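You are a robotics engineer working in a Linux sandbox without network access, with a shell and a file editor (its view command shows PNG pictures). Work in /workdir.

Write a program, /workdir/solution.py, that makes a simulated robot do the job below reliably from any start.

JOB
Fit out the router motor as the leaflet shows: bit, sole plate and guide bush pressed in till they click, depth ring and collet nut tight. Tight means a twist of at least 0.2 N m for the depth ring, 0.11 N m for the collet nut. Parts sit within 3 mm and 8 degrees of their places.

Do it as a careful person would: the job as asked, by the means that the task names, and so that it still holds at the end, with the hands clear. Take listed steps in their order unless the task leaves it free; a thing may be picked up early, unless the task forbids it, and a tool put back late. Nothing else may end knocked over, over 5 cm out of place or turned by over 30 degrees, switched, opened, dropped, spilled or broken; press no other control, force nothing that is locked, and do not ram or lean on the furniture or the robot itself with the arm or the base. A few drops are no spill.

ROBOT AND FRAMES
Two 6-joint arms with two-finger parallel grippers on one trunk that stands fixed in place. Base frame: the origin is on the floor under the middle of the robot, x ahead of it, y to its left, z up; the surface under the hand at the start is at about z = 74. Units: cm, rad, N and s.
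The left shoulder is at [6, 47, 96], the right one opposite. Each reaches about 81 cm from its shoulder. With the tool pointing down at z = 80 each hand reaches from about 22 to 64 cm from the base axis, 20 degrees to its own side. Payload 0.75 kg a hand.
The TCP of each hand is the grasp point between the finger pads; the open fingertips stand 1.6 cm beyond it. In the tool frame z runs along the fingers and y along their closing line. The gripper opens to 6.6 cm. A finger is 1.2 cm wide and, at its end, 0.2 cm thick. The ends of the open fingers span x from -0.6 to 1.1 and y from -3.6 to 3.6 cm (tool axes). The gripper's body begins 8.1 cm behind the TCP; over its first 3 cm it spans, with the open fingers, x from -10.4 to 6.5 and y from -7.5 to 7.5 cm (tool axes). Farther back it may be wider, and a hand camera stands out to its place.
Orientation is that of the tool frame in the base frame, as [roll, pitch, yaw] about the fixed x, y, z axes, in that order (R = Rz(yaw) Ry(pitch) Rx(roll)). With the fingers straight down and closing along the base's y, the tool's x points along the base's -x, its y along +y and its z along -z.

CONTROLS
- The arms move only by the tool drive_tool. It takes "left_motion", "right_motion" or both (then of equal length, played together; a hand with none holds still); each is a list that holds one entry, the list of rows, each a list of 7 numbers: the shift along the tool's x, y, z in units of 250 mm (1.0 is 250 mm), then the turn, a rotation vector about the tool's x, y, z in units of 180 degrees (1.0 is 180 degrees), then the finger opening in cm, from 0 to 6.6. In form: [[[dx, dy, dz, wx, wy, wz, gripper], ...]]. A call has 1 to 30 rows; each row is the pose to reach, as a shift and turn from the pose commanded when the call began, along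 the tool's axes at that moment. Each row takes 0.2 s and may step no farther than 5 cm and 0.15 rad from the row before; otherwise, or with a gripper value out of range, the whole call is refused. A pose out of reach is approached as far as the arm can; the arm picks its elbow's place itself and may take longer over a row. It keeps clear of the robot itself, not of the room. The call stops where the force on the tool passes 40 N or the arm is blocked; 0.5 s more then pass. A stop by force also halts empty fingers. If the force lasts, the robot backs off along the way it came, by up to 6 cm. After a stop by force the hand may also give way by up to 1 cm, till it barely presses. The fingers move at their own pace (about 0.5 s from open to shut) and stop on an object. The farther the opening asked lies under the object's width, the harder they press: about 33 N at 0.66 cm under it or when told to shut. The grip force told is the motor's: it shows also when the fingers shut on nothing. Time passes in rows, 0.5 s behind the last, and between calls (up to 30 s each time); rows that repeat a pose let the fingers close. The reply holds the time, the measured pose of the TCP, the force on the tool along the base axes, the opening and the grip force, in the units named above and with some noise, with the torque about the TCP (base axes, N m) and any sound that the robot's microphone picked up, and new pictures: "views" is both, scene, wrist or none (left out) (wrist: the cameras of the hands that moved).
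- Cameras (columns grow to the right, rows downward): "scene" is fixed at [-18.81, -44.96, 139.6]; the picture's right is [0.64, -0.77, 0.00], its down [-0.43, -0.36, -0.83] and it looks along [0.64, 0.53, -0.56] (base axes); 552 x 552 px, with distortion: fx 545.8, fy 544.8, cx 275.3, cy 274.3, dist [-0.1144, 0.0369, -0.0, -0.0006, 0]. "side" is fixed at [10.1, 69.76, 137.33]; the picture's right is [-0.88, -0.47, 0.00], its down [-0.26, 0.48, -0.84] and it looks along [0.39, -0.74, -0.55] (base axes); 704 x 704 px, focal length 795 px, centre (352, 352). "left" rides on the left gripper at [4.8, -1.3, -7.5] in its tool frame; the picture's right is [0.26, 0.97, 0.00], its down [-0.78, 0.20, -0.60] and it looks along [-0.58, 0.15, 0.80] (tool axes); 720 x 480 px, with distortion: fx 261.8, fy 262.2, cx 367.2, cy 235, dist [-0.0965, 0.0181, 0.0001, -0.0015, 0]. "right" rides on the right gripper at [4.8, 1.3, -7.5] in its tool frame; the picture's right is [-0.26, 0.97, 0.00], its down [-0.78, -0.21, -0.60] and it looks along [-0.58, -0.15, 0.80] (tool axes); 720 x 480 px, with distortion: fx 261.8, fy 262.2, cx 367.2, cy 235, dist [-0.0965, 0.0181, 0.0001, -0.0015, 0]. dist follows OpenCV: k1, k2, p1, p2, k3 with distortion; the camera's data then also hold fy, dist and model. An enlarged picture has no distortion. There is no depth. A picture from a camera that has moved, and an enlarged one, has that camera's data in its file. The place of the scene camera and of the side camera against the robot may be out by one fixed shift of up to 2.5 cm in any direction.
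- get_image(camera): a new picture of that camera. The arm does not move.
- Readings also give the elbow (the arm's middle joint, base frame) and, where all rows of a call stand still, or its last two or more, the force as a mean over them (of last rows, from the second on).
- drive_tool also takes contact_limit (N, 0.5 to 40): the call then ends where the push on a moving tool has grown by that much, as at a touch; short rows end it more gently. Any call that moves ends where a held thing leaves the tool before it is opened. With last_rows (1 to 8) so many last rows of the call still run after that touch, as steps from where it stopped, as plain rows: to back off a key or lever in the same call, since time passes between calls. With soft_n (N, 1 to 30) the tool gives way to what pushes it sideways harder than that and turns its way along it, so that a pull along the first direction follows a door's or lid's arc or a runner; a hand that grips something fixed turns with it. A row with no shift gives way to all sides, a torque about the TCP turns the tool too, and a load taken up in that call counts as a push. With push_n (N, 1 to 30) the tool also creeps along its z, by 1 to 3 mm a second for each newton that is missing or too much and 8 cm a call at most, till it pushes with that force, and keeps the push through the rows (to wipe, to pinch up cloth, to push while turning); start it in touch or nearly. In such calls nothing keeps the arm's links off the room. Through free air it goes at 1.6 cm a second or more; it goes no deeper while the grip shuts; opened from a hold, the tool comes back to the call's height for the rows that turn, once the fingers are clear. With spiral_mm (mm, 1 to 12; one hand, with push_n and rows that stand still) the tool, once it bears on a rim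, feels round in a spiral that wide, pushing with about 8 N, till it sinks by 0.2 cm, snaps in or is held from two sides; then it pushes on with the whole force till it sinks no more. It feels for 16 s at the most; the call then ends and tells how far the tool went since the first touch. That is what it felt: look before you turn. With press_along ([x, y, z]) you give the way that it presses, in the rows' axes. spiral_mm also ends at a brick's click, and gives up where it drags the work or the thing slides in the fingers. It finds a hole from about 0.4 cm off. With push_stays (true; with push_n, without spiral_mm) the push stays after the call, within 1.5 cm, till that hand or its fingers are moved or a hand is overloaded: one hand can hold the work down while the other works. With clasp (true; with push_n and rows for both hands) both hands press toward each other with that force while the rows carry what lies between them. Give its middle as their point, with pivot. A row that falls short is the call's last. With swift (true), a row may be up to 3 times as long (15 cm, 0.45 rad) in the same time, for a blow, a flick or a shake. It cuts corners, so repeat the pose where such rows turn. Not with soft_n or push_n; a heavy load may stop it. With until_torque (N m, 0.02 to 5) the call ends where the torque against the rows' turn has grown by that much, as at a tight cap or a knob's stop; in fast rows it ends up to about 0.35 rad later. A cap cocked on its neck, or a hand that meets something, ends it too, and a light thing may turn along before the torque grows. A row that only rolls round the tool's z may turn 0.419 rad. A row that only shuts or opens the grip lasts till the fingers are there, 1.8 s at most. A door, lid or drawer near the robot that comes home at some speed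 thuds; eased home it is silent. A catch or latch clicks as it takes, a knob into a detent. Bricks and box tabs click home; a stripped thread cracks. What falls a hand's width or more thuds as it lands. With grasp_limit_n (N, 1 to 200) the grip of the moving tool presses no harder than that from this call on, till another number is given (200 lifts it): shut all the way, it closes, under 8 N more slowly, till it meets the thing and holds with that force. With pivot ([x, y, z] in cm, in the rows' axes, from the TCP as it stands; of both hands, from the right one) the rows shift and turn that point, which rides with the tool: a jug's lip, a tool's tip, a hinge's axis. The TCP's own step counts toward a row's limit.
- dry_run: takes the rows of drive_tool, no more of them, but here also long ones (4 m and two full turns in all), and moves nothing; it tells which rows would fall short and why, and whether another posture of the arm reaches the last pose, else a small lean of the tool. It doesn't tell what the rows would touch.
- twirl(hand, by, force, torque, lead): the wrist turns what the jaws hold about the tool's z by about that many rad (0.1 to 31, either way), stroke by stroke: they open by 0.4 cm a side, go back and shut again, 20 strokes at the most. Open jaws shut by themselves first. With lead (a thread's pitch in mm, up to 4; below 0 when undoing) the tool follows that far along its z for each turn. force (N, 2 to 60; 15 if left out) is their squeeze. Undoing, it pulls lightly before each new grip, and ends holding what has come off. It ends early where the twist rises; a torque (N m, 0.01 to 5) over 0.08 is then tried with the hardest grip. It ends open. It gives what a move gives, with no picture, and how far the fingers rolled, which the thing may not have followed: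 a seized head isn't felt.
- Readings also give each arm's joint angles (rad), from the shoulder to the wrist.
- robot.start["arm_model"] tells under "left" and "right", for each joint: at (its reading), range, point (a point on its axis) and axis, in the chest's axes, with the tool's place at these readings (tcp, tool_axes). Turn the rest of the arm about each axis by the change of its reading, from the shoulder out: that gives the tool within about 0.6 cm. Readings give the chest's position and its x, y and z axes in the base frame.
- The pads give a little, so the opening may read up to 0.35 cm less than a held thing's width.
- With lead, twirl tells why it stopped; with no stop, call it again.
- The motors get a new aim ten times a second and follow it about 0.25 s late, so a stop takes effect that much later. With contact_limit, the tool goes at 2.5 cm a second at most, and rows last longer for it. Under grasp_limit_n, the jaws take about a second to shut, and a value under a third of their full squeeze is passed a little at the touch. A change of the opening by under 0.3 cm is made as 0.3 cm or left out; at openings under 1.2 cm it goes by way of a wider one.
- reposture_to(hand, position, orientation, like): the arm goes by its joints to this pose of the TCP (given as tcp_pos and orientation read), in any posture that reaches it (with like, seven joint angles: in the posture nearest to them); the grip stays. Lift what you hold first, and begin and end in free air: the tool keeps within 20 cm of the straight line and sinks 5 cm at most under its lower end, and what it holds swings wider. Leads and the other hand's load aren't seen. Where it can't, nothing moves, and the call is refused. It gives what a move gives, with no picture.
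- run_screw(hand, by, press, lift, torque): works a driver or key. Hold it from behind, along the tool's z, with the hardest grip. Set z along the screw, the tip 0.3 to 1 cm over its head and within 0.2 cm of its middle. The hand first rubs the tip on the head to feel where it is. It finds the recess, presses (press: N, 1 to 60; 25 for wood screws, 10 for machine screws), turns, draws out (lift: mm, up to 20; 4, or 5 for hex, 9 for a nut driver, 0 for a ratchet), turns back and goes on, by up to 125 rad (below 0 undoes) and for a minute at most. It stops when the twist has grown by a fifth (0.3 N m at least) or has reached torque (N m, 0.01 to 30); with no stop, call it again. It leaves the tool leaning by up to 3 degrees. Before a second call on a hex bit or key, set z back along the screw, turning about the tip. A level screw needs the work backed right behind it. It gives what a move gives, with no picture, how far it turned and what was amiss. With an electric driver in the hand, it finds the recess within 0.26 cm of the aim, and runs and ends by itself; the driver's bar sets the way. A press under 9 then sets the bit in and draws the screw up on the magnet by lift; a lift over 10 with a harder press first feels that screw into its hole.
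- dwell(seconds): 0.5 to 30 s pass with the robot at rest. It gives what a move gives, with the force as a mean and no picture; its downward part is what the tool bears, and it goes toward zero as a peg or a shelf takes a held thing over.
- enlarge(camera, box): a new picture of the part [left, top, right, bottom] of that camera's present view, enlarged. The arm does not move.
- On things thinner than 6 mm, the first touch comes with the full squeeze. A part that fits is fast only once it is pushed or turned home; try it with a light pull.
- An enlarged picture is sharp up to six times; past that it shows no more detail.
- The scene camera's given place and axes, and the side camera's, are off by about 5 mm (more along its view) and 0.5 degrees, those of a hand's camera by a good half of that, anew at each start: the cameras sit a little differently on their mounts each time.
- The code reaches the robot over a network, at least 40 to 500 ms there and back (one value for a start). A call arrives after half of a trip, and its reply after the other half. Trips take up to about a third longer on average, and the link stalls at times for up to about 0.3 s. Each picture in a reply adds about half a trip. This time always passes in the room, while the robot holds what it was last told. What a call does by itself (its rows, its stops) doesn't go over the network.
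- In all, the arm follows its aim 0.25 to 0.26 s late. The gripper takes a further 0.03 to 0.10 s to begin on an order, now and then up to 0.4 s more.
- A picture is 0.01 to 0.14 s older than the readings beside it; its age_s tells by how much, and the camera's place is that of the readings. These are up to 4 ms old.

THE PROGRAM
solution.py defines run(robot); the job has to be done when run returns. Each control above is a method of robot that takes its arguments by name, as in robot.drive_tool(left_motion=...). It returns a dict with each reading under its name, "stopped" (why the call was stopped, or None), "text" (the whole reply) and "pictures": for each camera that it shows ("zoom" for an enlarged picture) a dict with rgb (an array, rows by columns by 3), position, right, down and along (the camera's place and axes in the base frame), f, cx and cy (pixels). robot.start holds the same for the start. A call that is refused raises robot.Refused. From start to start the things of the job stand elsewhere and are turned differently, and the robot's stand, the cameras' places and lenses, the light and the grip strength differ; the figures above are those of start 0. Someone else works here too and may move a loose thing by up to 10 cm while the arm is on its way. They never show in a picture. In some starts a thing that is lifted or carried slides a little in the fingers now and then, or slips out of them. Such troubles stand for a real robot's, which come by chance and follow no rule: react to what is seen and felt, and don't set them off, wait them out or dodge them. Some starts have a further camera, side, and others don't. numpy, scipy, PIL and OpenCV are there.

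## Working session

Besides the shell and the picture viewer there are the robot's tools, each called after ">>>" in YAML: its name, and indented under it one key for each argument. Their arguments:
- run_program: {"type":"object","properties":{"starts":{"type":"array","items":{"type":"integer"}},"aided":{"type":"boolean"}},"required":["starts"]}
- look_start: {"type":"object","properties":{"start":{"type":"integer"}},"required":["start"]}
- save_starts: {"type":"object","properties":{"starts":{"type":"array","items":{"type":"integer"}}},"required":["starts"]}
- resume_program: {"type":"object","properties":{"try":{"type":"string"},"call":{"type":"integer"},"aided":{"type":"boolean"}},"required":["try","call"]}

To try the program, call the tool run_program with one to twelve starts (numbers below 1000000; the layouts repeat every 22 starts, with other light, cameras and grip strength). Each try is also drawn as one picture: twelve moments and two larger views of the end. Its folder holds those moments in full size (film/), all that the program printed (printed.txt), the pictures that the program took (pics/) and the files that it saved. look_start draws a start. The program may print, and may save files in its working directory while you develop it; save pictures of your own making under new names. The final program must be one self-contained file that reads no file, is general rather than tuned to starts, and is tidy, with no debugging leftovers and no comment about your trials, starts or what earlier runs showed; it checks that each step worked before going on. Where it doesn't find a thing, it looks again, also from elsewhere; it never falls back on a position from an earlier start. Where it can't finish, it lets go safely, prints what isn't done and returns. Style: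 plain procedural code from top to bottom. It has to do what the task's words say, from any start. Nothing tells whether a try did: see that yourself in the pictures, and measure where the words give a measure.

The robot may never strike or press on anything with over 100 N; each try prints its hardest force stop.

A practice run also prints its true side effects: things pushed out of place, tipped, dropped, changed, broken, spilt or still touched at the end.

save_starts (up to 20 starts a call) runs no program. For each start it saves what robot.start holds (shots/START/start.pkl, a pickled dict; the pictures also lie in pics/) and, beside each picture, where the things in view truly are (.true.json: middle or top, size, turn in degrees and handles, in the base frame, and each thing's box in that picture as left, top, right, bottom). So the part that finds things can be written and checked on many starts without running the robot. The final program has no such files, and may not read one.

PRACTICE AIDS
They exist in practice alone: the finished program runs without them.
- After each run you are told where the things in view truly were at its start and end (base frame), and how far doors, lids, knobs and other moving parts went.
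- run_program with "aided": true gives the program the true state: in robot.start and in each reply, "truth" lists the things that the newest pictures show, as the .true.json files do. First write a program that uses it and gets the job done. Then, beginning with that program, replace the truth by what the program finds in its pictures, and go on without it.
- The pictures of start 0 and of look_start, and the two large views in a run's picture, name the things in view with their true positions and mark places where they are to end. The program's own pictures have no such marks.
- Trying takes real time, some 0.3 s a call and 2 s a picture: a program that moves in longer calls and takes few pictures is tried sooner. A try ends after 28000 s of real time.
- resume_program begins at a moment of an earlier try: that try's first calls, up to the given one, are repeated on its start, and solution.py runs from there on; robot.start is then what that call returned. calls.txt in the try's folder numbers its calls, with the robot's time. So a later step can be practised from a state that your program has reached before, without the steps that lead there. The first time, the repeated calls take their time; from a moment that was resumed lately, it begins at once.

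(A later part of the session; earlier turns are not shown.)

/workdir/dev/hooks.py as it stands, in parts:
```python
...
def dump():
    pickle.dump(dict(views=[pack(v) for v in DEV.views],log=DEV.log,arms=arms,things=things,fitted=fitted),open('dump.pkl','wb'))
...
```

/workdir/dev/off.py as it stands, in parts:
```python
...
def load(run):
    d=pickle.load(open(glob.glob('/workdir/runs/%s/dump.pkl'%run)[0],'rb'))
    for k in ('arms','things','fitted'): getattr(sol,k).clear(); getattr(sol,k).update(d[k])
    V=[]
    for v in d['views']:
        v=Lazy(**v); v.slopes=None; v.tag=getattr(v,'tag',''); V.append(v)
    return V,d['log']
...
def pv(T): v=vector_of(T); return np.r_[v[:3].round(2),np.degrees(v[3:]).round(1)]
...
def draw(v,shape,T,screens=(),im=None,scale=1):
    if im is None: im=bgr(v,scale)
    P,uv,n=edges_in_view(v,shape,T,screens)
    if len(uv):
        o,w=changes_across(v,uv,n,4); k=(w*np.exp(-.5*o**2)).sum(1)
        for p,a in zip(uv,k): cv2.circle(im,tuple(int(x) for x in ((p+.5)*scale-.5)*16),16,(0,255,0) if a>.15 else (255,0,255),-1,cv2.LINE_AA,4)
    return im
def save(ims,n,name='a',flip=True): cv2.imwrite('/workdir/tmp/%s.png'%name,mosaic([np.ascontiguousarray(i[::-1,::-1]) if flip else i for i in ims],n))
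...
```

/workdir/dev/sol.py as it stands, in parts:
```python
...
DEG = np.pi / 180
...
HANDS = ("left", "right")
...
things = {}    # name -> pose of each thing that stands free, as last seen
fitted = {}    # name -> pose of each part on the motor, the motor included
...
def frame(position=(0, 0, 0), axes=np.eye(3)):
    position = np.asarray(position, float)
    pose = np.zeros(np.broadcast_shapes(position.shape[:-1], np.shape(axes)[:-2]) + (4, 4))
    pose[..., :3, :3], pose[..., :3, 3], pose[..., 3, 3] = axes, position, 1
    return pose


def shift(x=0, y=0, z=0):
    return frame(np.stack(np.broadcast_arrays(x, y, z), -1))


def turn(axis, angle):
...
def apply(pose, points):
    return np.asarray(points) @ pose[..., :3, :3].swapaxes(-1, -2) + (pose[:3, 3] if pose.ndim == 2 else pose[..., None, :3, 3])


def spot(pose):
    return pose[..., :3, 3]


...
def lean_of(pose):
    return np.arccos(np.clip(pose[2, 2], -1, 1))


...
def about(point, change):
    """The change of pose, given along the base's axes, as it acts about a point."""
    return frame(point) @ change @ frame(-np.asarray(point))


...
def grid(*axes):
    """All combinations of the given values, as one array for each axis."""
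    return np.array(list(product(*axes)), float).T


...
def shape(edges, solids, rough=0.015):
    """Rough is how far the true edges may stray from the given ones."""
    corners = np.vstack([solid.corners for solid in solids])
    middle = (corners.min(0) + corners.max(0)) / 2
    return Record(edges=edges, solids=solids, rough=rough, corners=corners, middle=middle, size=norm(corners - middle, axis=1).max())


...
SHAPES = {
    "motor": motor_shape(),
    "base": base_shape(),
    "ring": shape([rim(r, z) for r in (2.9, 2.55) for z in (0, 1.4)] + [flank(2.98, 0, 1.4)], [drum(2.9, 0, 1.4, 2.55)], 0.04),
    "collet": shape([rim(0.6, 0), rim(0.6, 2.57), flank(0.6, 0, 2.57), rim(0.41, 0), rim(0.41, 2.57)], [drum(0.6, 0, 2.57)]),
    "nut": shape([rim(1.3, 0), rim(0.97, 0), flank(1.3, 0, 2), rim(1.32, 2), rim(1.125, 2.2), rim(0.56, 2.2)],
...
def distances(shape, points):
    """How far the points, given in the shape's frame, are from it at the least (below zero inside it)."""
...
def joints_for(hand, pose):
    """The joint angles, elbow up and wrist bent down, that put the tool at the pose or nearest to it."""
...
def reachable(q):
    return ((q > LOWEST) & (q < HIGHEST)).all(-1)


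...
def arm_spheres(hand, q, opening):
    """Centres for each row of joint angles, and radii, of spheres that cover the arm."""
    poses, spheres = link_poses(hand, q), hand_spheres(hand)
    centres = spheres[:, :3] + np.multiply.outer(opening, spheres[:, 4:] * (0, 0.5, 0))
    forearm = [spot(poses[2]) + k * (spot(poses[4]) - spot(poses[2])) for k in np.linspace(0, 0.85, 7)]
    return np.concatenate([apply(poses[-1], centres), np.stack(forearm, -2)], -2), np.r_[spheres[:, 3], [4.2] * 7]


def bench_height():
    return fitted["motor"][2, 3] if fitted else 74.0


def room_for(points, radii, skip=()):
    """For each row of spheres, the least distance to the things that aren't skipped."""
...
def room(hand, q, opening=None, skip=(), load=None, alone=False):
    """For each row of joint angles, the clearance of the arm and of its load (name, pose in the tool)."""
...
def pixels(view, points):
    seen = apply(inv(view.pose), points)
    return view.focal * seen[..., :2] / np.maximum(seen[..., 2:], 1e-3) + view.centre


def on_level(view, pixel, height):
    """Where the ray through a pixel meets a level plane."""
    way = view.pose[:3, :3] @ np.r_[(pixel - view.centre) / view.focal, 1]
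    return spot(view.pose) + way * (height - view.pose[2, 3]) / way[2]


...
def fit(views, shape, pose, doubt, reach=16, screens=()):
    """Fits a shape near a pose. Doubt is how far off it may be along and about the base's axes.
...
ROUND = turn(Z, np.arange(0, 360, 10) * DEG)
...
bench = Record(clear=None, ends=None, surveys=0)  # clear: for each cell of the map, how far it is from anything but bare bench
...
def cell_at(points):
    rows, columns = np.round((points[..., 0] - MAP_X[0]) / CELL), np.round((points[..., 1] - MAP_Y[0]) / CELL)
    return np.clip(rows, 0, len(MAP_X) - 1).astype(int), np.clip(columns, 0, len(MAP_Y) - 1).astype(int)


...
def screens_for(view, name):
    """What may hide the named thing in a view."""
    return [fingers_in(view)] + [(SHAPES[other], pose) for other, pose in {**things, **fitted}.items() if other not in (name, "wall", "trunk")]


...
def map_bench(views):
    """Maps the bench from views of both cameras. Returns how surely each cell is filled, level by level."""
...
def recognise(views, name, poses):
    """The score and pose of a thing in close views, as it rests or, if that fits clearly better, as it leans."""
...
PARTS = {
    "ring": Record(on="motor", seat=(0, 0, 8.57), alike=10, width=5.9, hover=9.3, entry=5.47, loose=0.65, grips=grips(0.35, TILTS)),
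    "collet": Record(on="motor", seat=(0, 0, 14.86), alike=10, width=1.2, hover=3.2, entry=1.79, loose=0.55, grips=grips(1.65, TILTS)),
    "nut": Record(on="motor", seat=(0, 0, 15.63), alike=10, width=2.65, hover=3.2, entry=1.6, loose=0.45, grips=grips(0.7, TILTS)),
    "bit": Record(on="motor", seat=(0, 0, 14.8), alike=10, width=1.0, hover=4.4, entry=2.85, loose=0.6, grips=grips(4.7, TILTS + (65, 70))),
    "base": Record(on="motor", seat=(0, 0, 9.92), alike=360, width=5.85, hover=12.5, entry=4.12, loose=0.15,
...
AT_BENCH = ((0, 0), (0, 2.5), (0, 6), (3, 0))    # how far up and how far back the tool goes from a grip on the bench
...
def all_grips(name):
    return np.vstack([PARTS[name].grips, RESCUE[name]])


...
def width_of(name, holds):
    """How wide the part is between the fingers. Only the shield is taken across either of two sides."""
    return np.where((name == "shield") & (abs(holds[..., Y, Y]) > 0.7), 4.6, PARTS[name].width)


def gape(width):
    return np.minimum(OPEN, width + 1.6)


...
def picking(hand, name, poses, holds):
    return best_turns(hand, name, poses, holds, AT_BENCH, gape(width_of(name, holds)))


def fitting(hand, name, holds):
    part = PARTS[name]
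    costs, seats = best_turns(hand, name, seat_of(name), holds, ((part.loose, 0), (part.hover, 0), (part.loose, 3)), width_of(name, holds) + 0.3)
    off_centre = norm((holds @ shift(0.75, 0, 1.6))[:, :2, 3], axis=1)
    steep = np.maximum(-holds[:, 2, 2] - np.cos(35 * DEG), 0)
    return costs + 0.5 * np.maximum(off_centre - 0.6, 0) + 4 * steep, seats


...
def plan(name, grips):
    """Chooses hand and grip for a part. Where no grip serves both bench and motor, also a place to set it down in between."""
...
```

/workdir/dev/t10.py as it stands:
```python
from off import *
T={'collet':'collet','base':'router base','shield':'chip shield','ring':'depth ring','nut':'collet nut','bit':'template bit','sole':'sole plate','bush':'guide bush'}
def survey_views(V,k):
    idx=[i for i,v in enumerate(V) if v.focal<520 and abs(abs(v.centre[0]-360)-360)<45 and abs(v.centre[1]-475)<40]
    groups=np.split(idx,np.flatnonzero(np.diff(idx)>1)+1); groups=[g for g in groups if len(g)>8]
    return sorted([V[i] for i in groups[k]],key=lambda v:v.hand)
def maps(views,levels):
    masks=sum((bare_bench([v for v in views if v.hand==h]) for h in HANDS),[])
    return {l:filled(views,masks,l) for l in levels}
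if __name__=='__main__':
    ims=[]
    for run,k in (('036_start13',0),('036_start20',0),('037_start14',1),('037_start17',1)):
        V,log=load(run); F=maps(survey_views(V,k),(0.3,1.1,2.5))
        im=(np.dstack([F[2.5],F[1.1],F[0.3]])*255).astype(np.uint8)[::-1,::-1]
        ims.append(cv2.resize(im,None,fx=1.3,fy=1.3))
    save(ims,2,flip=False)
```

```bash
cd /workdir/dev; python brief.py 041 | cut -c1-260
```

```text
== 66 0 The router is fitted out. [1268 t=1909] end, real 2197 s

  @73 SURVEY 
  @73 ring 0.6 left 50 {@93 load 0.86 slip [0.02, 0.03, -0.19, -0.1, -3.6, 0.0]} ~ 0.6 0.8 
  @281 collet 1.2 right 35 {@297 load 0.72 slip [-0.02, -0.08, 0.03, -2.8, 0.8, 0.0]} {@298 DROP collet [ 40.91 -30.46 81.35 -3.1 -1.7} {i 0.29 33,24,77} {i 0.33 73,-17,77} {i 0.41 70,46,77} {i 0.19 72,36,77} {i 0.30 45,-1,84} {i 0.30 51,29,75} {i 0.18 32,18,7
  @371 SURVEY  collet:r35 
  @412 nut 0.7 left 50 ~ 0.4 0.4 
  @655 bit 0.0 right 35 {@672 load 0.82 slip [0.44, -0.04, -0.06, -0.0, -4.2, 0.0]} p9 {i 0.76 36,16,77} 
  @800 SURVEY 
  @800 base 3.5 left 65 via bench {@817 put down at [ 34. -16. 73.78 0. 0. 90. ]} {@818 DROP base [ 34.02 18.3 87.09 117.6 -18.4 1} {@819 drive_tool ['heard: thud']} {i 0.76 35,17,77} 
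  @865 SURVEY 
  @865 base 3.4 left 65 via bench {@880 put down at [ 34. -16. 73.78 0. 0. 90. ]}  base:r50  shield:r35 
...
  @1103 sole 2.4 left 40 {@1141 load 0.72 slip [0.03, -0.04, -0.02, -2.6, 0.3, -0.3]} p24 
  @1181 bush 1.2 right 35 p21
== 67 1 Not done: base, shield, sole, bush [1391 t=2408] end, real 3030 s

  @73 SURVEY 
  @73 ring 0.6 left 40 ~ 0.3 0.7 0.9 
  @294 collet 1.1 left 50 {@313 DROP collet [ 31.76 -4.88 85.41 -0.8 -1.1 } {@314 drive_tool ['heard: thud']} {i 0.73 32,-5,74} 
  @360 SURVEY 
  @360 collet 1.1 left 50 {@419 load 0.82 slip [-0.06, 0.03, 0.03, 0.5, 4.0, 0.0]} 
  @422 nut 0.7 right 50 ~ 0.3 0.3 0.3 0.4 0.3 
  @741 bit 0.0 right 55 {@759 load 0.77 slip [0.51, -0.03, -0.03, -1.3, -4.9, 0.0]} {@765 load 0.72 slip [-0.23, 0.06, -0.16, 1.1, 4.2, 0.0]} p15 
  @864 base 0.8 left 35 {@885 DROP base [ 36.73 27.34 83.52 9.5 4.5 137.} {i 0.30 22,30,77} {i 0.39 55,-3,77} {i 0.17 75,36,77} {i 0.21 77,-14,77} {i 0.32 44,10,84} 
  @945 SURVEY 
  @945 base False {i 0.29 26,30,77} {i 0.35 72,57,77} {i 0.38 54,-3,74} {i 0.24 49,40,77} {i 0.31 43,10,84} 
  @1001 SURVEY 
  @1001 base False {i 0.30 26,30,77} {i 0.20 77,-14,77} {i 0.22 49,40,77} {i 0.23 27,4,77} {i 0.31 44,10,84} 
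  @1058 SURVEY 
...
  @1389 SURVEY 
  @1389 base False
== 68 2 Not done: base, shield, sole, bush [1362 t=2378] end, real 2675 s

  @73 SURVEY 
  @73 ring 0.6 left 45 ~ 0.7 0.5 0.6 0.6 
  @327 collet 1.1 left 50 {@345 DROP collet [ 32.02 -2.31 83.99 1.7 1.4 -1} {@346 drive_tool ['heard: thud']} {i 0.75 32,-2,74} 
  @392 SURVEY 
  @392 collet 1.1 left 50 {@412 drive_tool ['heard: thud', 'stopped in row 8 (left hand): the held thing left the tool; the commanded pose is now the measured } {i 0.70 37,4,74} 
  @456 SURVEY  collet:l45 
  @500 nut 0.6 right 45 ~ 0.2 ~ 0.5 0.3 
  @820 bit 0.0 right 35 {@836 load 0.75 slip [0.32, 0.06, -0.03, -0.3, -2.6, 0.0]} p13 
  @960 base 1.7 left 50 {@977 DROP base [ 66.24 29.67 95.35 -0.1 0.5 -27} {@978 drive_tool ['heard: thud']} {i 0.79 53,17,77} 
  @1025 SURVEY 
  @1025 base None {i 0.79 53,16,77} 
  @1067 SURVEY 
...
  @1361 SURVEY 
  @1361 base None
== 69 3 The router is fitted out. [1214 t=1686] end, real 1883 s

  @74 SURVEY 
  @74 ring 0.6 left 45 ~ 0.7 1.0 
  @305 collet 1.3 right 35 {@352 load 0.75 slip [-0.15, 0.06, -0.07, 0.7, 5.0, -0.0]} 
  @355 nut 0.6 right 50 ~ 0.4 0.4  bit:r35 p13 
  @720 base 0.8 left 50 {@738 DROP base [ 34.26 5.88 81.42 1.2 -0.4 -118} {i 0.78 37,2,77} 
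  @786 SURVEY  base:r70  shield:r30 
  @900 sole 2.3 left 40 {@918 DROP sole [ 51.35 20.33 88.26 -0.2 -3.7 -1} {@919 drive_tool ['heard: thud']} {i 0.77 51,21,74} 
  @966 SURVEY  sole:l45 p24 
  @1048 bush 1.0 right 35 {@1066 DROP bush [ 38.35 -20.86 85.42 -0.9 -1. 90} {@1067 drive_tool ['heard: thud']} {i 0.74 38,-21,74} 
  @1112 SURVEY 
  @1112 bush 1.0 right 35 p23
== 70 4 Not done: shield, sole, bush [1235 t=2320] end, real 2310 s

  @73 SURVEY 
  @73 ring 0.6 right 35 ~ 0.4 0.6 0.9  collet:r40 
  @341 nut 0.7 right 35 {@345 look 0.10} {i 0.78 33,-8,74} 
  @388 SURVEY 
  @388 nut 0.7 left 35 ~ 0.5 0.4  bit:r35 p11 
  @722 base 1.1 left 35 {@740 load 0.26 slip [0.41, 0.85, -0.78, 4.9, 0.4, 2.6]} {@746 load 0.28 slip [0.21, -0.17, -0.09, 1.5, 1.3, 5.3]} {@746 put down at [42. 16. 73.84 0. 0. 0. ]} {@748 load 0.43 slip [0.15, 0.55, -0.97, 2.0, 1.7, 1.1]}  base:l40 
  @831 shield 0.2 right 35 {@851 DROP shield [ 44.37 -25. 89.63 -3.1 1.2 -8} {@852 drive_tool ['heard: thud']} {i 0.86 44,-25,76} 
  @897 SURVEY 
  @897 shield None {i 0.85 44,-25,76} 
  @939 SURVEY 
...
  @1233 SURVEY 
  @1233 shield None
== 71 5 Not done: base, shield, sole, bush [1239 t=2103] end, real 2645 s

  @72 SURVEY 
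  @72 ring 0.7 left 35 ~ 0.3 0.8 0.8 
  @308 collet 1.2 left 45 {@327 put down at [38. 20. 73.88 0. 0. 30. ]} 
  @348 collet 1.2 left 35 {@390 load 0.74 slip [-0.15, -0.02, -0.1, -0.7, 5.2, 0.0]} 
  @393 nut 0.7 right 45 ~ 0.5 0.4 
  @648 bit 0.0 right 50 {@668 load 0.75 slip [0.41, -0.09, -0.04, 0.1, -1.9, 0.0]} p8 
  @746 base 0.8 left 50 {@765 DROP base [ 45.07 19.99 87.8 0.7 8.6 -90.3} {@766 drive_tool ['heard: thud']} {@767 dwell ['heard: thud, thud']} {i 0.48 79,53,77} {i 0.54 71,-17,77} {i 0.31 58,56,77} {i 0.27 81,-29,77} {i 0.29 50,3,84} 
  @823 SURVEY 
  @823 base False {i 0.26 77,-30,77} {i 0.47 79,53,77} {i 0.29 81,-41,77} {i 0.25 81,-50,77} {i 0.30 50,3,84} 
  @873 SURVEY 
  @873 base False {i 0.31 69,53,77} {i 0.48 79,53,77} {i 0.19 83,25,77} {i 0.28 74,-47,77} {i 0.28 50,3,84} 
  @925 SURVEY 
  @925 base False {i 0.23 65,50,77} {i 0.38 75,51,77} {i 0.53 71,-17,77} {i 0.26 77,-46,77} {i 0.30 50,3,84} 
...
  @1237 SURVEY 
  @1237 base False
== 72 6 The router is fitted out. [1192 t=1863] end, real 1971 s

  @73 SURVEY 
  @73 ring 0.7 left 35 ~ 0.8 1.1 
  @277 collet 1.2 right 40 {@296 DROP collet [32.73 -7.84 81.11 -5.1 12.9 9} {i 0.51 35,-31,76} {i 0.74 32,-9,75} 
  @346 SURVEY 
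  @346 collet 1.8 right 75 {@349 look 0.47} {i 0.75 32,-9,75} 
  @393 SURVEY  collet:r45 
  @441 nut 0.9 right 35 ~ 0.2 0.5 0.3  bit:r35 p12 
  @780 base 3.1 right 50 via bench {@799 put down at [ 36. 18. 73.92 0. 0. 140. ]} {@800 DROP base [ 31.19 4.35 78.41 -6.4 -16.3 -1} {i 0.78 29,4,74} 
  @846 SURVEY  base:l45 
  @905 shield 0.1 right 35 {@924 DROP shield [ 45.13 -25.15 88.99 0.4 0.7 -} {i 0.67 45,-26,74} 
... sole:l45 p22 
  @1095 bush 1.2 right 35 p25
== 73 7 Not done: bit, base, shield, sole, bush [1212 t=2263] end, real 2279 s

  @73 SURVEY 
  @73 ring 0.6 left 40 ~ 0.3 0.5 0.6 
  @304 collet 1.4 right 55 {@325 DROP collet [ 43.6 -16. 81.65 0.1 0. -40.3} {i 0.77 44,-16,74} 
  @371 SURVEY 
  @371 collet 1.4 right 55 {@411 short 0.46} 
  @431 nut 0.7 left 55 ~ 0.2 0.4 0.5 
  @682 bit 0.1 right 65 {@699 load 0.81 slip [0.72, -0.11, -0.58, -0.7, -4.9, -0.0]} {@701 drive_tool ['heard: thud', 'stopped in row 10 (right hand): the held thing left the tool; the commanded pose is now the measure} {i 0.34 83,39,74} {i 0.62 54,-3,74} {i 0
  @751 SURVEY 
  @751 bit None {i 0.53 56,1,74} {i 0.48 57,-2,74} {i 0.36 66,-3,74} {i 0.47 61,-17,76} {i 0.32 50,8,89} 
  @810 SURVEY 
  @810 bit False {i 0.39 83,42,74} {i 0.34 58,3,74} {i 0.50 57,0,74} {i 0.28 52,36,74} {i 0.40 54,10,89} 
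  @867 SURVEY 
  @867 bit False {i 0.51 55,3,74} {i 0.56 57,-1,74} {i 0.69 60,-12,74} 
...
  @1210 SURVEY 
  @1210 bit None
== 74 8 Not done: base, shield, sole, bush [1087 t=1773] end, real 2326 s

  @73 SURVEY 
  @73 ring 0.7 left 35 {@94 load 0.84 slip [0.31, 0.06, -0.57, 0.1, -5.7, -0.0]} ~ 0.3 1.2 0.9  collet:l40 
  @334 nut 0.7 right 45 {@351 load 0.78 slip [0.37, 0.03, 0.02, -0.9, -0.8, 0.0]} ~ 0.4 0.5  bit:r45 p13 
  @683 base 0.7 left 35 {@701 DROP base [ 35.1 -10.03 88.26 0.6 0.3 -14.} {@702 drive_tool ['heard: thud']} {i 0.80 30,-12,77} 
  @749 SURVEY 
  @749 base None {i 0.80 30,-12,77} 
  @791 SURVEY 
  @791 base None {i 0.79 30,-12,77} 
  @833 SURVEY 
  @833 base None {i 0.79 30,-12,77} 
  @875 SURVEY 
...
  @1085 SURVEY 
  @1085 base None
== 75 9 The router is fitted out. [1149 t=1836] end, real 1808 s

  @74 SURVEY 
  @74 ring 0.6 left 35 ~ 0.4 0.6 0.6 
  @285 collet 1.4 right 35 {@304 DROP collet [ 35.01 -23.76 84.95 0.4 0.5 9} {@305 drive_tool ['heard: thud']} {i 0.74 35,-24,74} 
  @350 SURVEY 
  @350 collet 1.2 right 35 {@393 load 0.73 slip [-0.13, 0.01, -0.09, 0.3, 5.0, 0.0]} 
  @396 nut 0.7 left 40 ~ 0.5 0.4 
  @653 bit 0.0 right 35 {@673 load 0.77 slip [0.43, 0.02, -0.07, -1.1, -4.3, 0.0]} {@678 load 0.72 slip [-0.34, 0.0, -0.02, 0.5, 2.1, 0.0]} p16 
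  @747 base 0.6 left 45 {@768 DROP base [47.49 13.41 84.14 -0.7 -0.3 -8.} {@769 drive_tool ['heard: thud']} {i 0.78 47,13,74} 
  @816 SURVEY  base:l50  shield:r20  sole:l30 p29 
  @1001 bush 1.0 right 35 {@1022 DROP bush [ 35.78 -19.67 89.31 0.4 -0.1 -9} {@1023 drive_tool ['heard: thud']} {i 0.74 36,-20,74} 
  @1068 SURVEY 
  @1068 bush 1.0 right 35 p19
== 78 12 Not done: shield, sole, bush [1315 t=2172] end, real 2226 s

  @74 SURVEY 
  @74 ring 0.6 left 45 ~ 0.8 1.1 
  @311 collet 1.3 right 55 {@333 DROP collet [ 46.87 -13.04 82.12 -5. 14.7 } {i 0.62 46,-13,74} {i 0.00 87,30,74} {i 0.00 87,4,74} {i 0.00 87,6,74} {i 0.42 56,3,91} 
  @384 SURVEY  collet:r60 
  @440 nut 0.6 left 50 ~ 0.2 0.5 0.3 
  @746 bit 0.1 right 60 p8  base:l55 
  @912 shield 2.1 right 65 {@931 DROP shield [ 55.84 -22.21 85.52 -0. 0.1 -} {@932 drive_tool ['heard: thud']} {i 0.82 49,-16,74} 
  @977 SURVEY 
  @977 shield None {i 0.83 49,-21,74} 
  @1019 SURVEY 
  @1019 shield None {i 0.82 49,-16,74} 
...
  @1313 SURVEY 
  @1313 shield None
== 81 15 The router is fitted out. [1370 t=2291] end, real 2265 s

  @74 SURVEY 
  @74 ring 0.7 left 35 ~ 0.5 0.8 1.0 
  @286 collet 1.1 left 40 {@304 DROP collet [44.64 22.13 84. 0.6 0.7 0.4 ]} {@305 drive_tool ['heard: thud']} {i 0.74 44,22,74} 
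  @351 SURVEY 
  @351 collet 1.2 left 35 {@399 load 0.77 slip [-0.12, 0.0, -0.07, -0.3, 4.8, 0.0]} 
  @402 nut 0.7 left 40 ~ 0.4 0.5 
  @676 bit 0.0 right 45 {@692 load 0.80 slip [0.58, -0.19, -0.08, -0.0, -4.6, 0.0]} {@719 short 0.41} {@745 short 0.78} {@773 short 0.83} p16 
  @839 base 1.7 left 35 {@856 DROP base [ 36.82 43.11 79.38 4.7 -0.8 -44} {i 0.78 44,44,77} 
  @904 SURVEY  base:l55  shield:r45 
  @1032 sole 2.2 left 35 {@1057 load 0.78 slip [-0.04, 0.18, -0.56, -0.9, -0.2, -0.3]} p24 
  @1125 bush 0.9 left 50 {@1142 DROP bush [ 25.9 -6.52 82.81 -3.9 18.5 -88} {i 0.79 26,-6,74} 
...
  @1251 SURVEY 
  @1251 bush 1.0 right 40 {@1287 short 1.29} p22
```

```bash
cd /workdir/dev; cat > t18.py <<'E'
from t10 import *
CASES=(('041_start68','base'),('041_start74','base'),('041_start67','base'),('041_start70','shield'),('041_start78','shield'),('041_start73','bit'))
if __name__=='__main__':
  ims=[]
  for run,name in CASES:
    V,log=load(run); I=[l for l in log if l['kind']=='inspect' and l['name']==name and len(l['views'])]
    k=0 if run!='041_start73' else 1
    l=I[k] if name!='base' else I[-1] if run!='041_start67' else I[0]; things.clear(); things.update(l['things']); vs=[V[i] for i in l['views']]
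    sc,p=recognise(vs,name,l['poses']); print(run,sc,pv(p))
    for v in vs[:2]: ims.append(cv2.resize(draw(v,SHAPES[name],p,screens_for(v,name)),(360,240)))
  save(ims,4)
E
timeout 550 python t18.py
```

```text
041_start68 0.7925468335353854 [  52.6    16.51   76.75 -116.2   -20.8  -116.2 ]
041_start74 0.7887097067336158 [ 29.87 -11.6   76.71  50.7  -79.3   50.7 ]
041_start67 0.3168651526592856 [ 21.87  30.18  76.73  72.6   67.1  -72.6 ]
041_start70 0.8551966050533601 [ 44.19 -25.32  75.79 -73.8   66.2   73.8 ]
041_start78 0.8226705692490954 [ 48.64 -16.12  73.97  64.1   72.5  -64.1 ]
041_start73 0.5627923602790192 [ 56.79  -0.52  74.25  51.2   77.4  -52.5 ]
```

View /workdir/tmp/a.png

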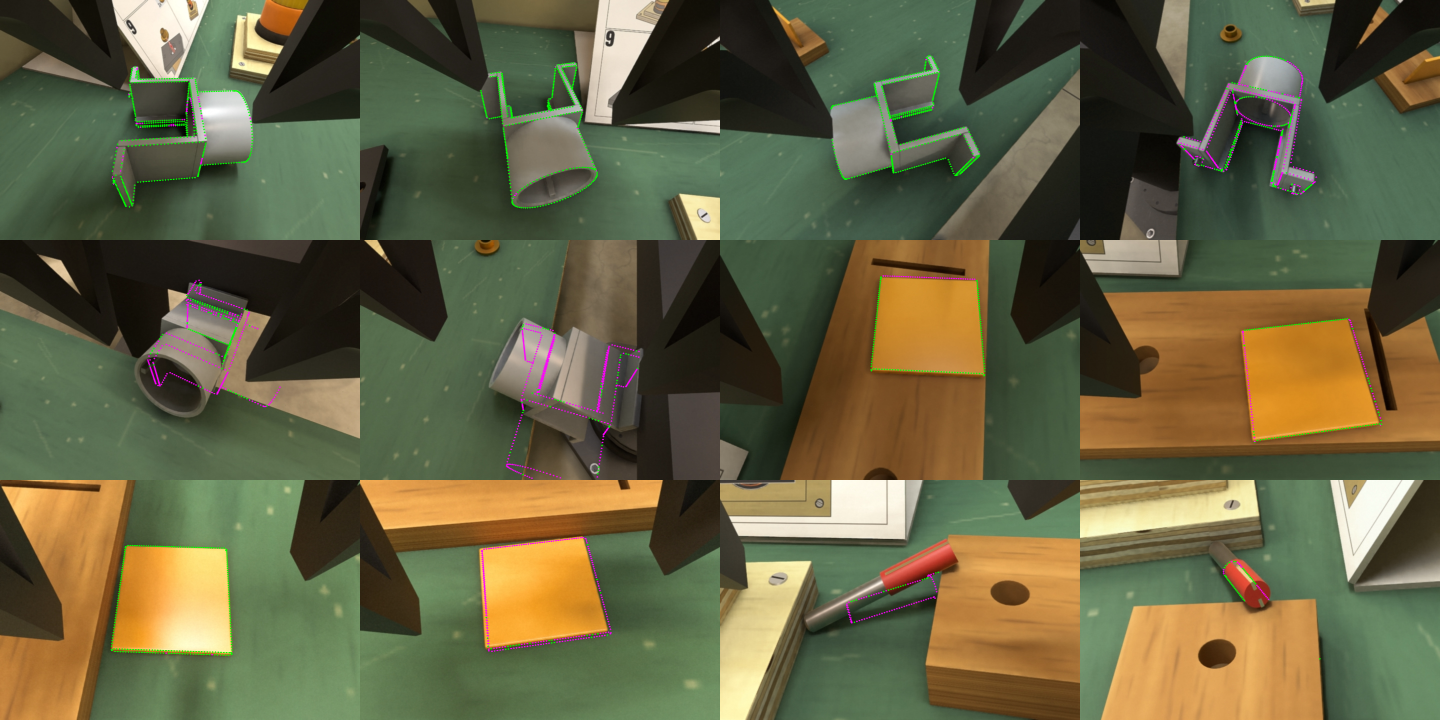

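```bash
cd /workdir/dev; cat > t19.py <<'E'
from t10 import *
import time
CASES=(('041_start68','base'),('041_start74','base'),('041_start70','shield'),('041_start78','shield'),('040_start51','bit'),('040_start59','bit'))
def case(run,name):
    try: d=pickle.load(open('/workdir/tmp/case_%s.pkl'%run,'rb'))
    except FileNotFoundError:
        V,log=load(run); I=[l for l in log if l['kind']=='inspect' and l['name']==name and len(l['views'])]
        l=I[-1]; things.clear(); things.update(l['things']); things.pop(name,None); things[name]=recognise([V[i] for i in l['views']],name,l['poses'])[1]
        map_bench(survey_views(V,-1))
        d=dict(arms=dict(arms),things=dict(things),fitted=dict(fitted),clear=bench.clear,ends=bench.ends); pickle.dump(d,open('/workdir/tmp/case_%s.pkl'%run,'wb'))
    for k in ('arms','things','fitted'): getattr(sol,k).clear(); getattr(sol,k).update(d[k])
    bench.clear,bench.ends=d['clear'],d['ends']
if __name__=='__main__':
  for run,name in CASES:
    case(run,name); G=all_grips(name); print('==',run,name,pv(things[name]),'axis',things[name][:3,Z].round(2),'motor',spot(fitted['motor']).round(1))
    for h in HANDS:
        c,P=picking(h,name,things[name],G); f=fitting(h,name,G)[0]
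        print(h,'pick',[(i,round(c[i],1)) for i in np.flatnonzero(np.isfinite(c))][:14]); print('   fit',[(i,round(f[i],1)) for i in np.flatnonzero(np.isfinite(f)) if i>=len(PARTS[name].grips) or name=='base'][:14])
    t=time.time(); j=plan(name,G); print('plan',j and (j.cost,j.hand,j.place is not None),round(time.time()-t,1))
E
timeout 550 python t19.py | sed 's/np.int64//g; s/np.float64//g; s/[()]//g'
```

```text
== 041_start68 base [  52.6    16.51   76.75 -116.2   -20.8  -116.2 ] axis [0.94 0.35 0.  ] motor [47.7 -0.4 73.8]
left pick []
   fit [0, 1.0, 1, 0.8, 2, 0.7, 3, 0.6, 4, 0.6, 5, 0.7, 20, 1.0, 21, 0.7, 22, 0.6, 23, 0.6, 24, 0.6, 25, 0.6, 26, 0.6, 27, 0.6]
right pick []
   fit [0, 1.0, 1, 0.7, 2, 0.7, 3, 0.6, 4, 0.6, 5, 0.7, 12, 0.9, 13, 0.7, 14, 0.6, 15, 0.6, 16, 0.6, 17, 0.6, 18, 0.6, 19, 0.6]
plan None 0.2
== 041_start74 base [ 29.87 -11.6   76.71  50.7  -79.3   50.7 ] axis [-0.42 -0.91  0.  ] motor [43.1  8.8 73.8]
left pick []
   fit [0, 1.0, 1, 0.7, 2, 0.7, 3, 0.7, 4, 0.7, 5, 0.8, 20, 0.6, 21, 0.6, 22, 0.6, 23, 0.6, 24, 0.6, 25, 0.6, 26, 0.6, 27, 0.7]
right pick []
   fit [5, 2.1, 13, 1.6, 14, 0.9, 15, 0.7, 16, 0.6, 17, 0.6, 18, 0.6, 19, 0.6, 33, 2.3, 41, 2.0, 42, 1.3, 43, 1.0, 44, 0.9, 45, 0.9]
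plan None 0.1
== 041_start70 shield [ 43.65 -20.5   75.79  64.7   72.1  -64.7 ] axis [ 0.11 -0.99  0.  ] motor [42.5 -1.  73.8]
left pick []
   fit [24, 0.4, 25, 0.1, 26, 0.1, 27, 0.3, 41, 0.2, 42, 0.1, 43, 0.1, 44, 0.3, 45, 2.3, 47, 1.5, 48, 0.5, 49, 0.4, 50, 0.5, 51, 1.8]
right pick []
   fit [23, 1.3, 24, 0.4, 25, 0.1, 26, 0.1, 27, 0.3, 41, 0.2, 42, 0.1, 43, 0.1, 44, 0.2, 45, 1.0, 47, 1.1, 48, 0.5, 49, 0.4, 50, 0.5]
plan None 0.2
== 041_start78 shield [ 48.64 -16.12  73.97  64.1   72.5  -64.1 ] axis [ 0.12 -0.99  0.  ] motor [57.   4.1 73.8]
left pick []
   fit [25, 0.2, 26, 0.1, 27, 0.3, 41, 0.2, 42, 0.1, 43, 0.1, 49, 0.7, 50, 0.5, 51, 1.8, 65, 1.4, 66, 0.4, 67, 0.5]
right pick []
   fit [27, 0.9, 41, 0.8, 50, 1.6, 51, 2.0, 65, 1.6, 66, 1.4]
plan None 0.1
== 040_start51 bit [  71.16   -9.97   74.28 -124.8     1.8   128.1 ] axis [-1.    0.03  0.03] motor [52.1  9.1 73.9]
left pick []
   fit [12, 1.1, 13, 0.3, 14, 0.0, 15, 0.0, 16, 0.0, 30, 0.0, 31, 0.0, 32, 0.0, 33, 0.2, 34, 1.9]
right pick []
   fit [14, 1.2, 15, 0.1, 16, 0.0, 30, 0.0, 31, 0.1]
plan None 0.3
== 040_start59 bit [ 45.   -11.08  74.28 -81.3   58.7   83.4 ] axis [-0.31  0.95  0.03] motor [42.9  9.  73.9]
left pick []
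   fit [11, 1.0, 12, 0.7, 13, 0.3, 14, 0.0, 15, 0.0, 16, 0.0, 30, 0.0, 31, 0.0, 32, 0.0, 33, 0.2, 34, 0.6]
right pick []
   fit [13, 1.4, 14, 0.0, 15, 0.0, 16, 0.0, 30, 0.0, 31, 0.0, 32, 0.1]
plan None 0.5
```

```bash
cd /workdir/dev; cat > t20.py <<'E'
from t19 import *
for run,name in CASES:
    case(run,name); G=all_grips(name); print('==',run,name,{k:spot(v).round(1).tolist() for k,v in things.items() if k in('block','leaflet','wall')})
    for h in HANDS:
        out=[]
        for k,T in enumerate(ROUND[::PARTS[name].alike//10]):
            tools=things[name]@T@G
            for i,t in enumerate(tools):
                if t[2,Z]>-.2 or abs(t[2,Y])>.1: continue
                q=joints_for(h,np.array([shift(z=u)@t@shift(z=-b) for u,b in AT_BENCH])); r=reachable(q).all()
                if r:
                    w=gape(width_of(name,G[i])); pts,rad=arm_spheres(h,q,w)
                    gaps={n:room_for(pts,rad,[m for m in list(things)+list(fitted) if m!=n]).min() for n in list(things)+list(fitted) if n!=name}
                    n=min(gaps,key=gaps.get); out.append('%d/%d tilt%.0f %.2f %s:%.2f'%(k,i,np.degrees(np.pi-lean_of(t)),room(h,q,w,(name,),alone=True).min(),n,gaps[n]))
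        print(h,out[:12])
E
timeout 550 python t20.py
```

```text
== 041_start68 base {'leaflet': [70.2, -6.9, 73.8], 'wall': [79.2, 0.0, 73.8], 'block': [38.2, -21.6, 73.8]}
left []
right []
== 041_start74 base {'leaflet': [63.4, 12.4, 73.8], 'wall': [74.6, 0.0, 73.8], 'block': [45.4, -9.1, 73.8]}
left []
right ['0/6 tilt45 -2.25 trunk:-2.25', '0/7 tilt40 -1.19 trunk:-1.19', '0/8 tilt35 -0.79 trunk:-0.79', '0/11 tilt20 -0.14 trunk:-0.14', '0/36 tilt35 -0.76 trunk:-0.76', '0/39 tilt20 -0.14 trunk:-0.14']
== 041_start70 shield {'leaflet': [61.3, 3.4, 73.8], 'wall': [74.2, 0.0, 73.8], 'block': [44.8, -21.1, 73.8]}
left []
right ['0/23 tilt75 -5.88 block:-0.08', '0/24 tilt60 -1.98 block:0.03', '0/25 tilt45 0.03 block:0.03', '0/26 tilt30 0.03 block:0.03', '0/27 tilt15 0.03 block:0.03', '0/28 tilt0 0.03 block:0.03', '0/29 tilt15 0.03 block:0.03', '0/30 tilt30 0.03 block:0.03', '0/31 tilt45 -2.29 base:-2.29', '1/37 tilt45 -2.43 base:-2.43', '1/38 tilt30 0.03 block:0.03', '1/39 tilt15 0.03 block:0.03']
== 041_start78 shield {'leaflet': [75.2, 12.0, 73.8], 'wall': [88.8, 0.0, 73.8], 'block': [54.9, -17.1, 73.8]}
left []
right ['0/23 tilt75 -7.68 block:-0.85', '0/24 tilt60 -3.78 block:-0.88', '0/25 tilt45 -0.78 block:-0.78', '0/26 tilt30 -0.84 block:-0.84', '0/27 tilt15 -0.84 block:-0.84', '0/28 tilt0 -0.83 block:-0.83', '0/29 tilt15 -0.84 block:-0.84', '0/30 tilt30 -0.86 block:-0.86', '1/38 tilt30 -0.84 block:-0.84', '1/39 tilt15 -0.84 block:-0.84', '1/40 tilt0 -0.83 block:-0.83', '1/41 tilt15 -0.84 block:-0.84']
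== 040_start51 bit {'leaflet': [73.1, 17.8, 73.9], 'wall': [84.0, 0.0, 73.9], 'block': [55.2, -12.0, 73.9]}
left []
right []
== 040_start59 bit {'leaflet': [63.9, 8.4, 73.9], 'wall': [74.6, 0.0, 73.9], 'block': [41.7, -14.9, 73.9]}
left ['0/1 tilt68 -6.50 motor:-3.49', '0/2 tilt58 -3.96 motor:-3.75', '0/3 tilt53 -3.74 motor:-3.74', '0/4 tilt48 -3.53 motor:-3.49', '0/5 tilt43 -3.61 motor:-3.55', '0/6 tilt38 -3.66 motor:-2.43', '0/7 tilt34 -3.67 motor:-2.41', '0/8 tilt29 -3.65 motor:-2.08', '0/9 tilt23 -3.60 motor:-1.91', '0/10 tilt18 -3.53 motor:-1.63', '0/12 tilt73 -7.14 motor:-3.16', '0/13 tilt58 -3.72 motor:-3.72']
right ['0/16 tilt14 -0.74 motor:-0.74', '0/17 tilt2 -0.74 block:-0.74', '0/18 tilt17 -0.86 block:-0.86', '0/19 tilt31 -0.74 block:-0.74', '0/20 tilt47 -0.76 block:-0.76', '0/21 tilt62 -1.79 block:-1.79', '0/22 tilt76 -3.38 block:-1.79', '18/24 tilt76 -7.91 block:-1.64', '18/25 tilt61 -4.03 block:-2.21', '18/26 tilt47 -1.89 block:-1.89', '18/27 tilt32 -1.03 shield:-1.03', '18/28 tilt16 -0.87 block:-0.87']
```

```bash
cd /workdir/dev; cp -r parts parts_041; cat ed.py; cat > t21.py <<'E'
from t10 import *
import time
CUTTER=shape(SHAPES['bit'].edges[2:],SHAPES['bit'].solids[1:],0.06)
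def red_only(view):
    red,green,blue=np.moveaxis(view.image,2,0)
    mask=(red>1.6*green+10)&(green-blue<0.25*(red-blue))
    return Record(**{**vars(view),'image':cv2.GaussianBlur(np.float32(60*np.dstack([mask]*3)),(0,0),1),'slopes':None})
def red_spots(views,count):
    reds=[red_only(v) for v in views]; points=[]
    for view in reds:
        _,_,stats,centres=cv2.connectedComponentsWithStats(np.uint8(view.image[...,0]>30))
        points+=[on_level(view,c,bench_height()+h) for c in centres[1:][stats[1:,cv2.CC_STAT_AREA]>30] for h in np.arange(0.4,21,0.15)]
    points=np.reshape(points,(-1,3))
    points=points[(bench.ends[cell_at(points)]>0)&(distances(SHAPES['leaflet'],apply(inv(things['leaflet']),points))>-0.5)]
    if not len(points): return []
    votes=sum(cv2.remap(cv2.GaussianBlur(v.image[...,0],(0,0),v.focal/100),pixels(v,points[:,None]).astype(np.float32),None,cv2.INTER_LINEAR)[:,0] for v in reds)
    out=[]
    while len(out)<count and votes.max()>0:
        out.append((votes.max(),points[votes.argmax()])); votes[norm(points-out[-1][1],axis=1)<4]=0
    return out
def recognise_bit(views):
    sp=red_spots(views,1)
    if not sp: return 0,np.eye(4)
    reds=[red_only(v) for v in views]; screens=screens_for(views[0],'bit')[1:]
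    yaw,tilt=grid(np.arange(0,360,40)*DEG,np.array([15,50,80])*DEG)
    starts=frame(sp[0][1])@turn(Z,yaw)@turn(Y,tilt)@shift(z=-5)
    pose,found,_=max((fit(reds,CUTTER,s,(.5,.5,.5,.3,.3,.3),30,screens) for s in starts),key=lambda r:r[1])
    ends=[pose,pose@about(CUTTER.middle,turn(X,np.pi))]
    sc=[sum(fit([v],SHAPES['bit'],e,(.1,.1,.1,.03,.03,.03),8,screens_for(v,'bit'))[1] for v in views)-(e[2,3]<bench_height()-.5) for e in ends]
    print('   ends',np.round(sc,2))
    return found,ends[np.argmax(sc)]
if __name__=='__main__':
  ims=[]
  for run in sys.argv[1:]:
    V,log=load(run); I=[l for l in log if l['kind']=='inspect' and l['name']=='bit' and len(l['views'])]
    things.clear(); things.update(I[-1]['things']); things.pop('bit',None); fitted.pop('bit',None)
    for n in ('base','shield','sole','bush'): fitted.pop(n,None)
    idx=[i for i,v in enumerate(V) if v.focal<520 and abs(abs(v.centre[0]-360)-360)<45 and abs(v.centre[1]-475)<40 and i<I[0]['views'][0]]
    views=[V[i] for i in np.split(idx,np.flatnonzero(np.diff(idx)>1)+1)[-1]]
    map_bench(views); t=time.time(); sp=red_spots(views,3); print(run,len(views),[(round(a),p.round(1).tolist()) for a,p in sp],round(time.time()-t,1))
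    near=[l for l in I if len(l['views'])==2 and all((abs(pixels(V[i],sp[0][1])-(360,240))<(300,200)).all() for i in l['views'])]
    if near:
        vs=[V[i] for i in near[0]['views']]; t=time.time(); sc,p=recognise_bit(vs); print('  ',round(sc,2),spot(p).round(2),p[:3,Z].round(2),round(time.time()-t,1))
        for v in vs: ims.append(cv2.resize(draw(v,SHAPES['bit'],p,screens_for(v,'bit')),(360,240)))
  save(ims,4)
E
timeout 560 python t21.py 040_start{44,45,46,47,48,49,50,51,53,54,56,59} 041_start73
```

```text
def sub(f,a,b):
    s=open('/workdir/dev/parts/'+f).read(); assert s.count(a)==1,(f,a,s.count(a)); open('/workdir/dev/parts/'+f,'w').write(s.replace(a,b))
def cut(f,a,b,new):
    s=open('/workdir/dev/parts/'+f).read(); i=s.index(a); j=s.index(b,i) if b else len(s); open('/workdir/dev/parts/'+f,'w').write(s[:i]+new+s[j:])
040_start44 24 [(288, [46.7, -13.8, 76.2]), (180, [48.2, -70.8, 74.3]), (180, [46.8, -67.6, 76.7])] 0.2
   ends [1.41 1.31]
   0.76 [47.64 -8.94 76.08] [-0.2  -0.98  0.04] 0.9
040_start45 24 [(262, [44.3, -53.7, 80.3]), (240, [47.3, -59.2, 75.2]), (240, [46.1, -56.4, 77.9])] 0.2
040_start46 24 [(305, [48.6, -14.4, 74.5]), (180, [49.3, -70.5, 74.2]), (180, [48.1, -66.8, 75.7])] 0.2
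   ends [1.2  1.38]
   0.82 [ 47.4  -19.25  74.48] [ 0.25  0.97 -0.04] 1.0
040_start47 24 [(248, [53.4, -11.8, 74.4]), (180, [48.0, -70.8, 74.3]), (180, [46.6, -67.7, 76.7])] 0.2
040_start48 24 [(289, [45.2, -16.1, 80.6]), (180, [44.7, -69.3, 74.6]), (180, [43.0, -66.0, 76.5])] 0.2
   ends [1.53 1.29]
   0.73 [ 45.2  -16.14  74.45] [0.   0.01 1.  ] 0.9
040_start49 24 [(231, [59.0, -60.6, 74.3]), (224, [52.5, -15.3, 74.3]), (180, [50.5, -64.2, 75.2])] 0.2
040_start50 24 [(247, [46.5, -15.8, 81.6]), (180, [47.6, -71.3, 74.3]), (180, [46.3, -68.2, 76.7])] 0.2
040_start51 24 [(240, [57.4, -57.1, 74.3]), (240, [50.3, -59.4, 74.7]), (228, [55.8, -53.6, 75.9])] 0.2
040_start53 24 [(257, [51.1, -16.4, 74.4]), (180, [45.5, -70.7, 74.2]), (180, [44.2, -67.6, 76.6])] 0.2
040_start54 24 [(262, [53.4, -16.1, 76.7]), (180, [51.7, -63.4, 76.6]), (180, [49.8, -60.6, 78.8])] 0.2
   ends [1.5  1.07]
   0.69 [ 50.42 -19.87  76.26] [0.64 0.77 0.05] 0.8
040_start56 24 [(240, [59.3, -61.8, 75.0]), (209, [60.1, -10.4, 74.9]), (180, [55.6, -62.1, 77.4])] 0.2
040_start59 24 [(240, [40.5, -57.5, 77.6]), (239, [40.8, -54.2, 80.3]), (231, [43.7, -59.8, 74.3])] 0.2
041_start73 24 [(300, [51.6, -54.9, 77.1]), (299, [54.9, -55.0, 74.7]), (299, [49.6, -52.8, 79.9])] 0.2
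```

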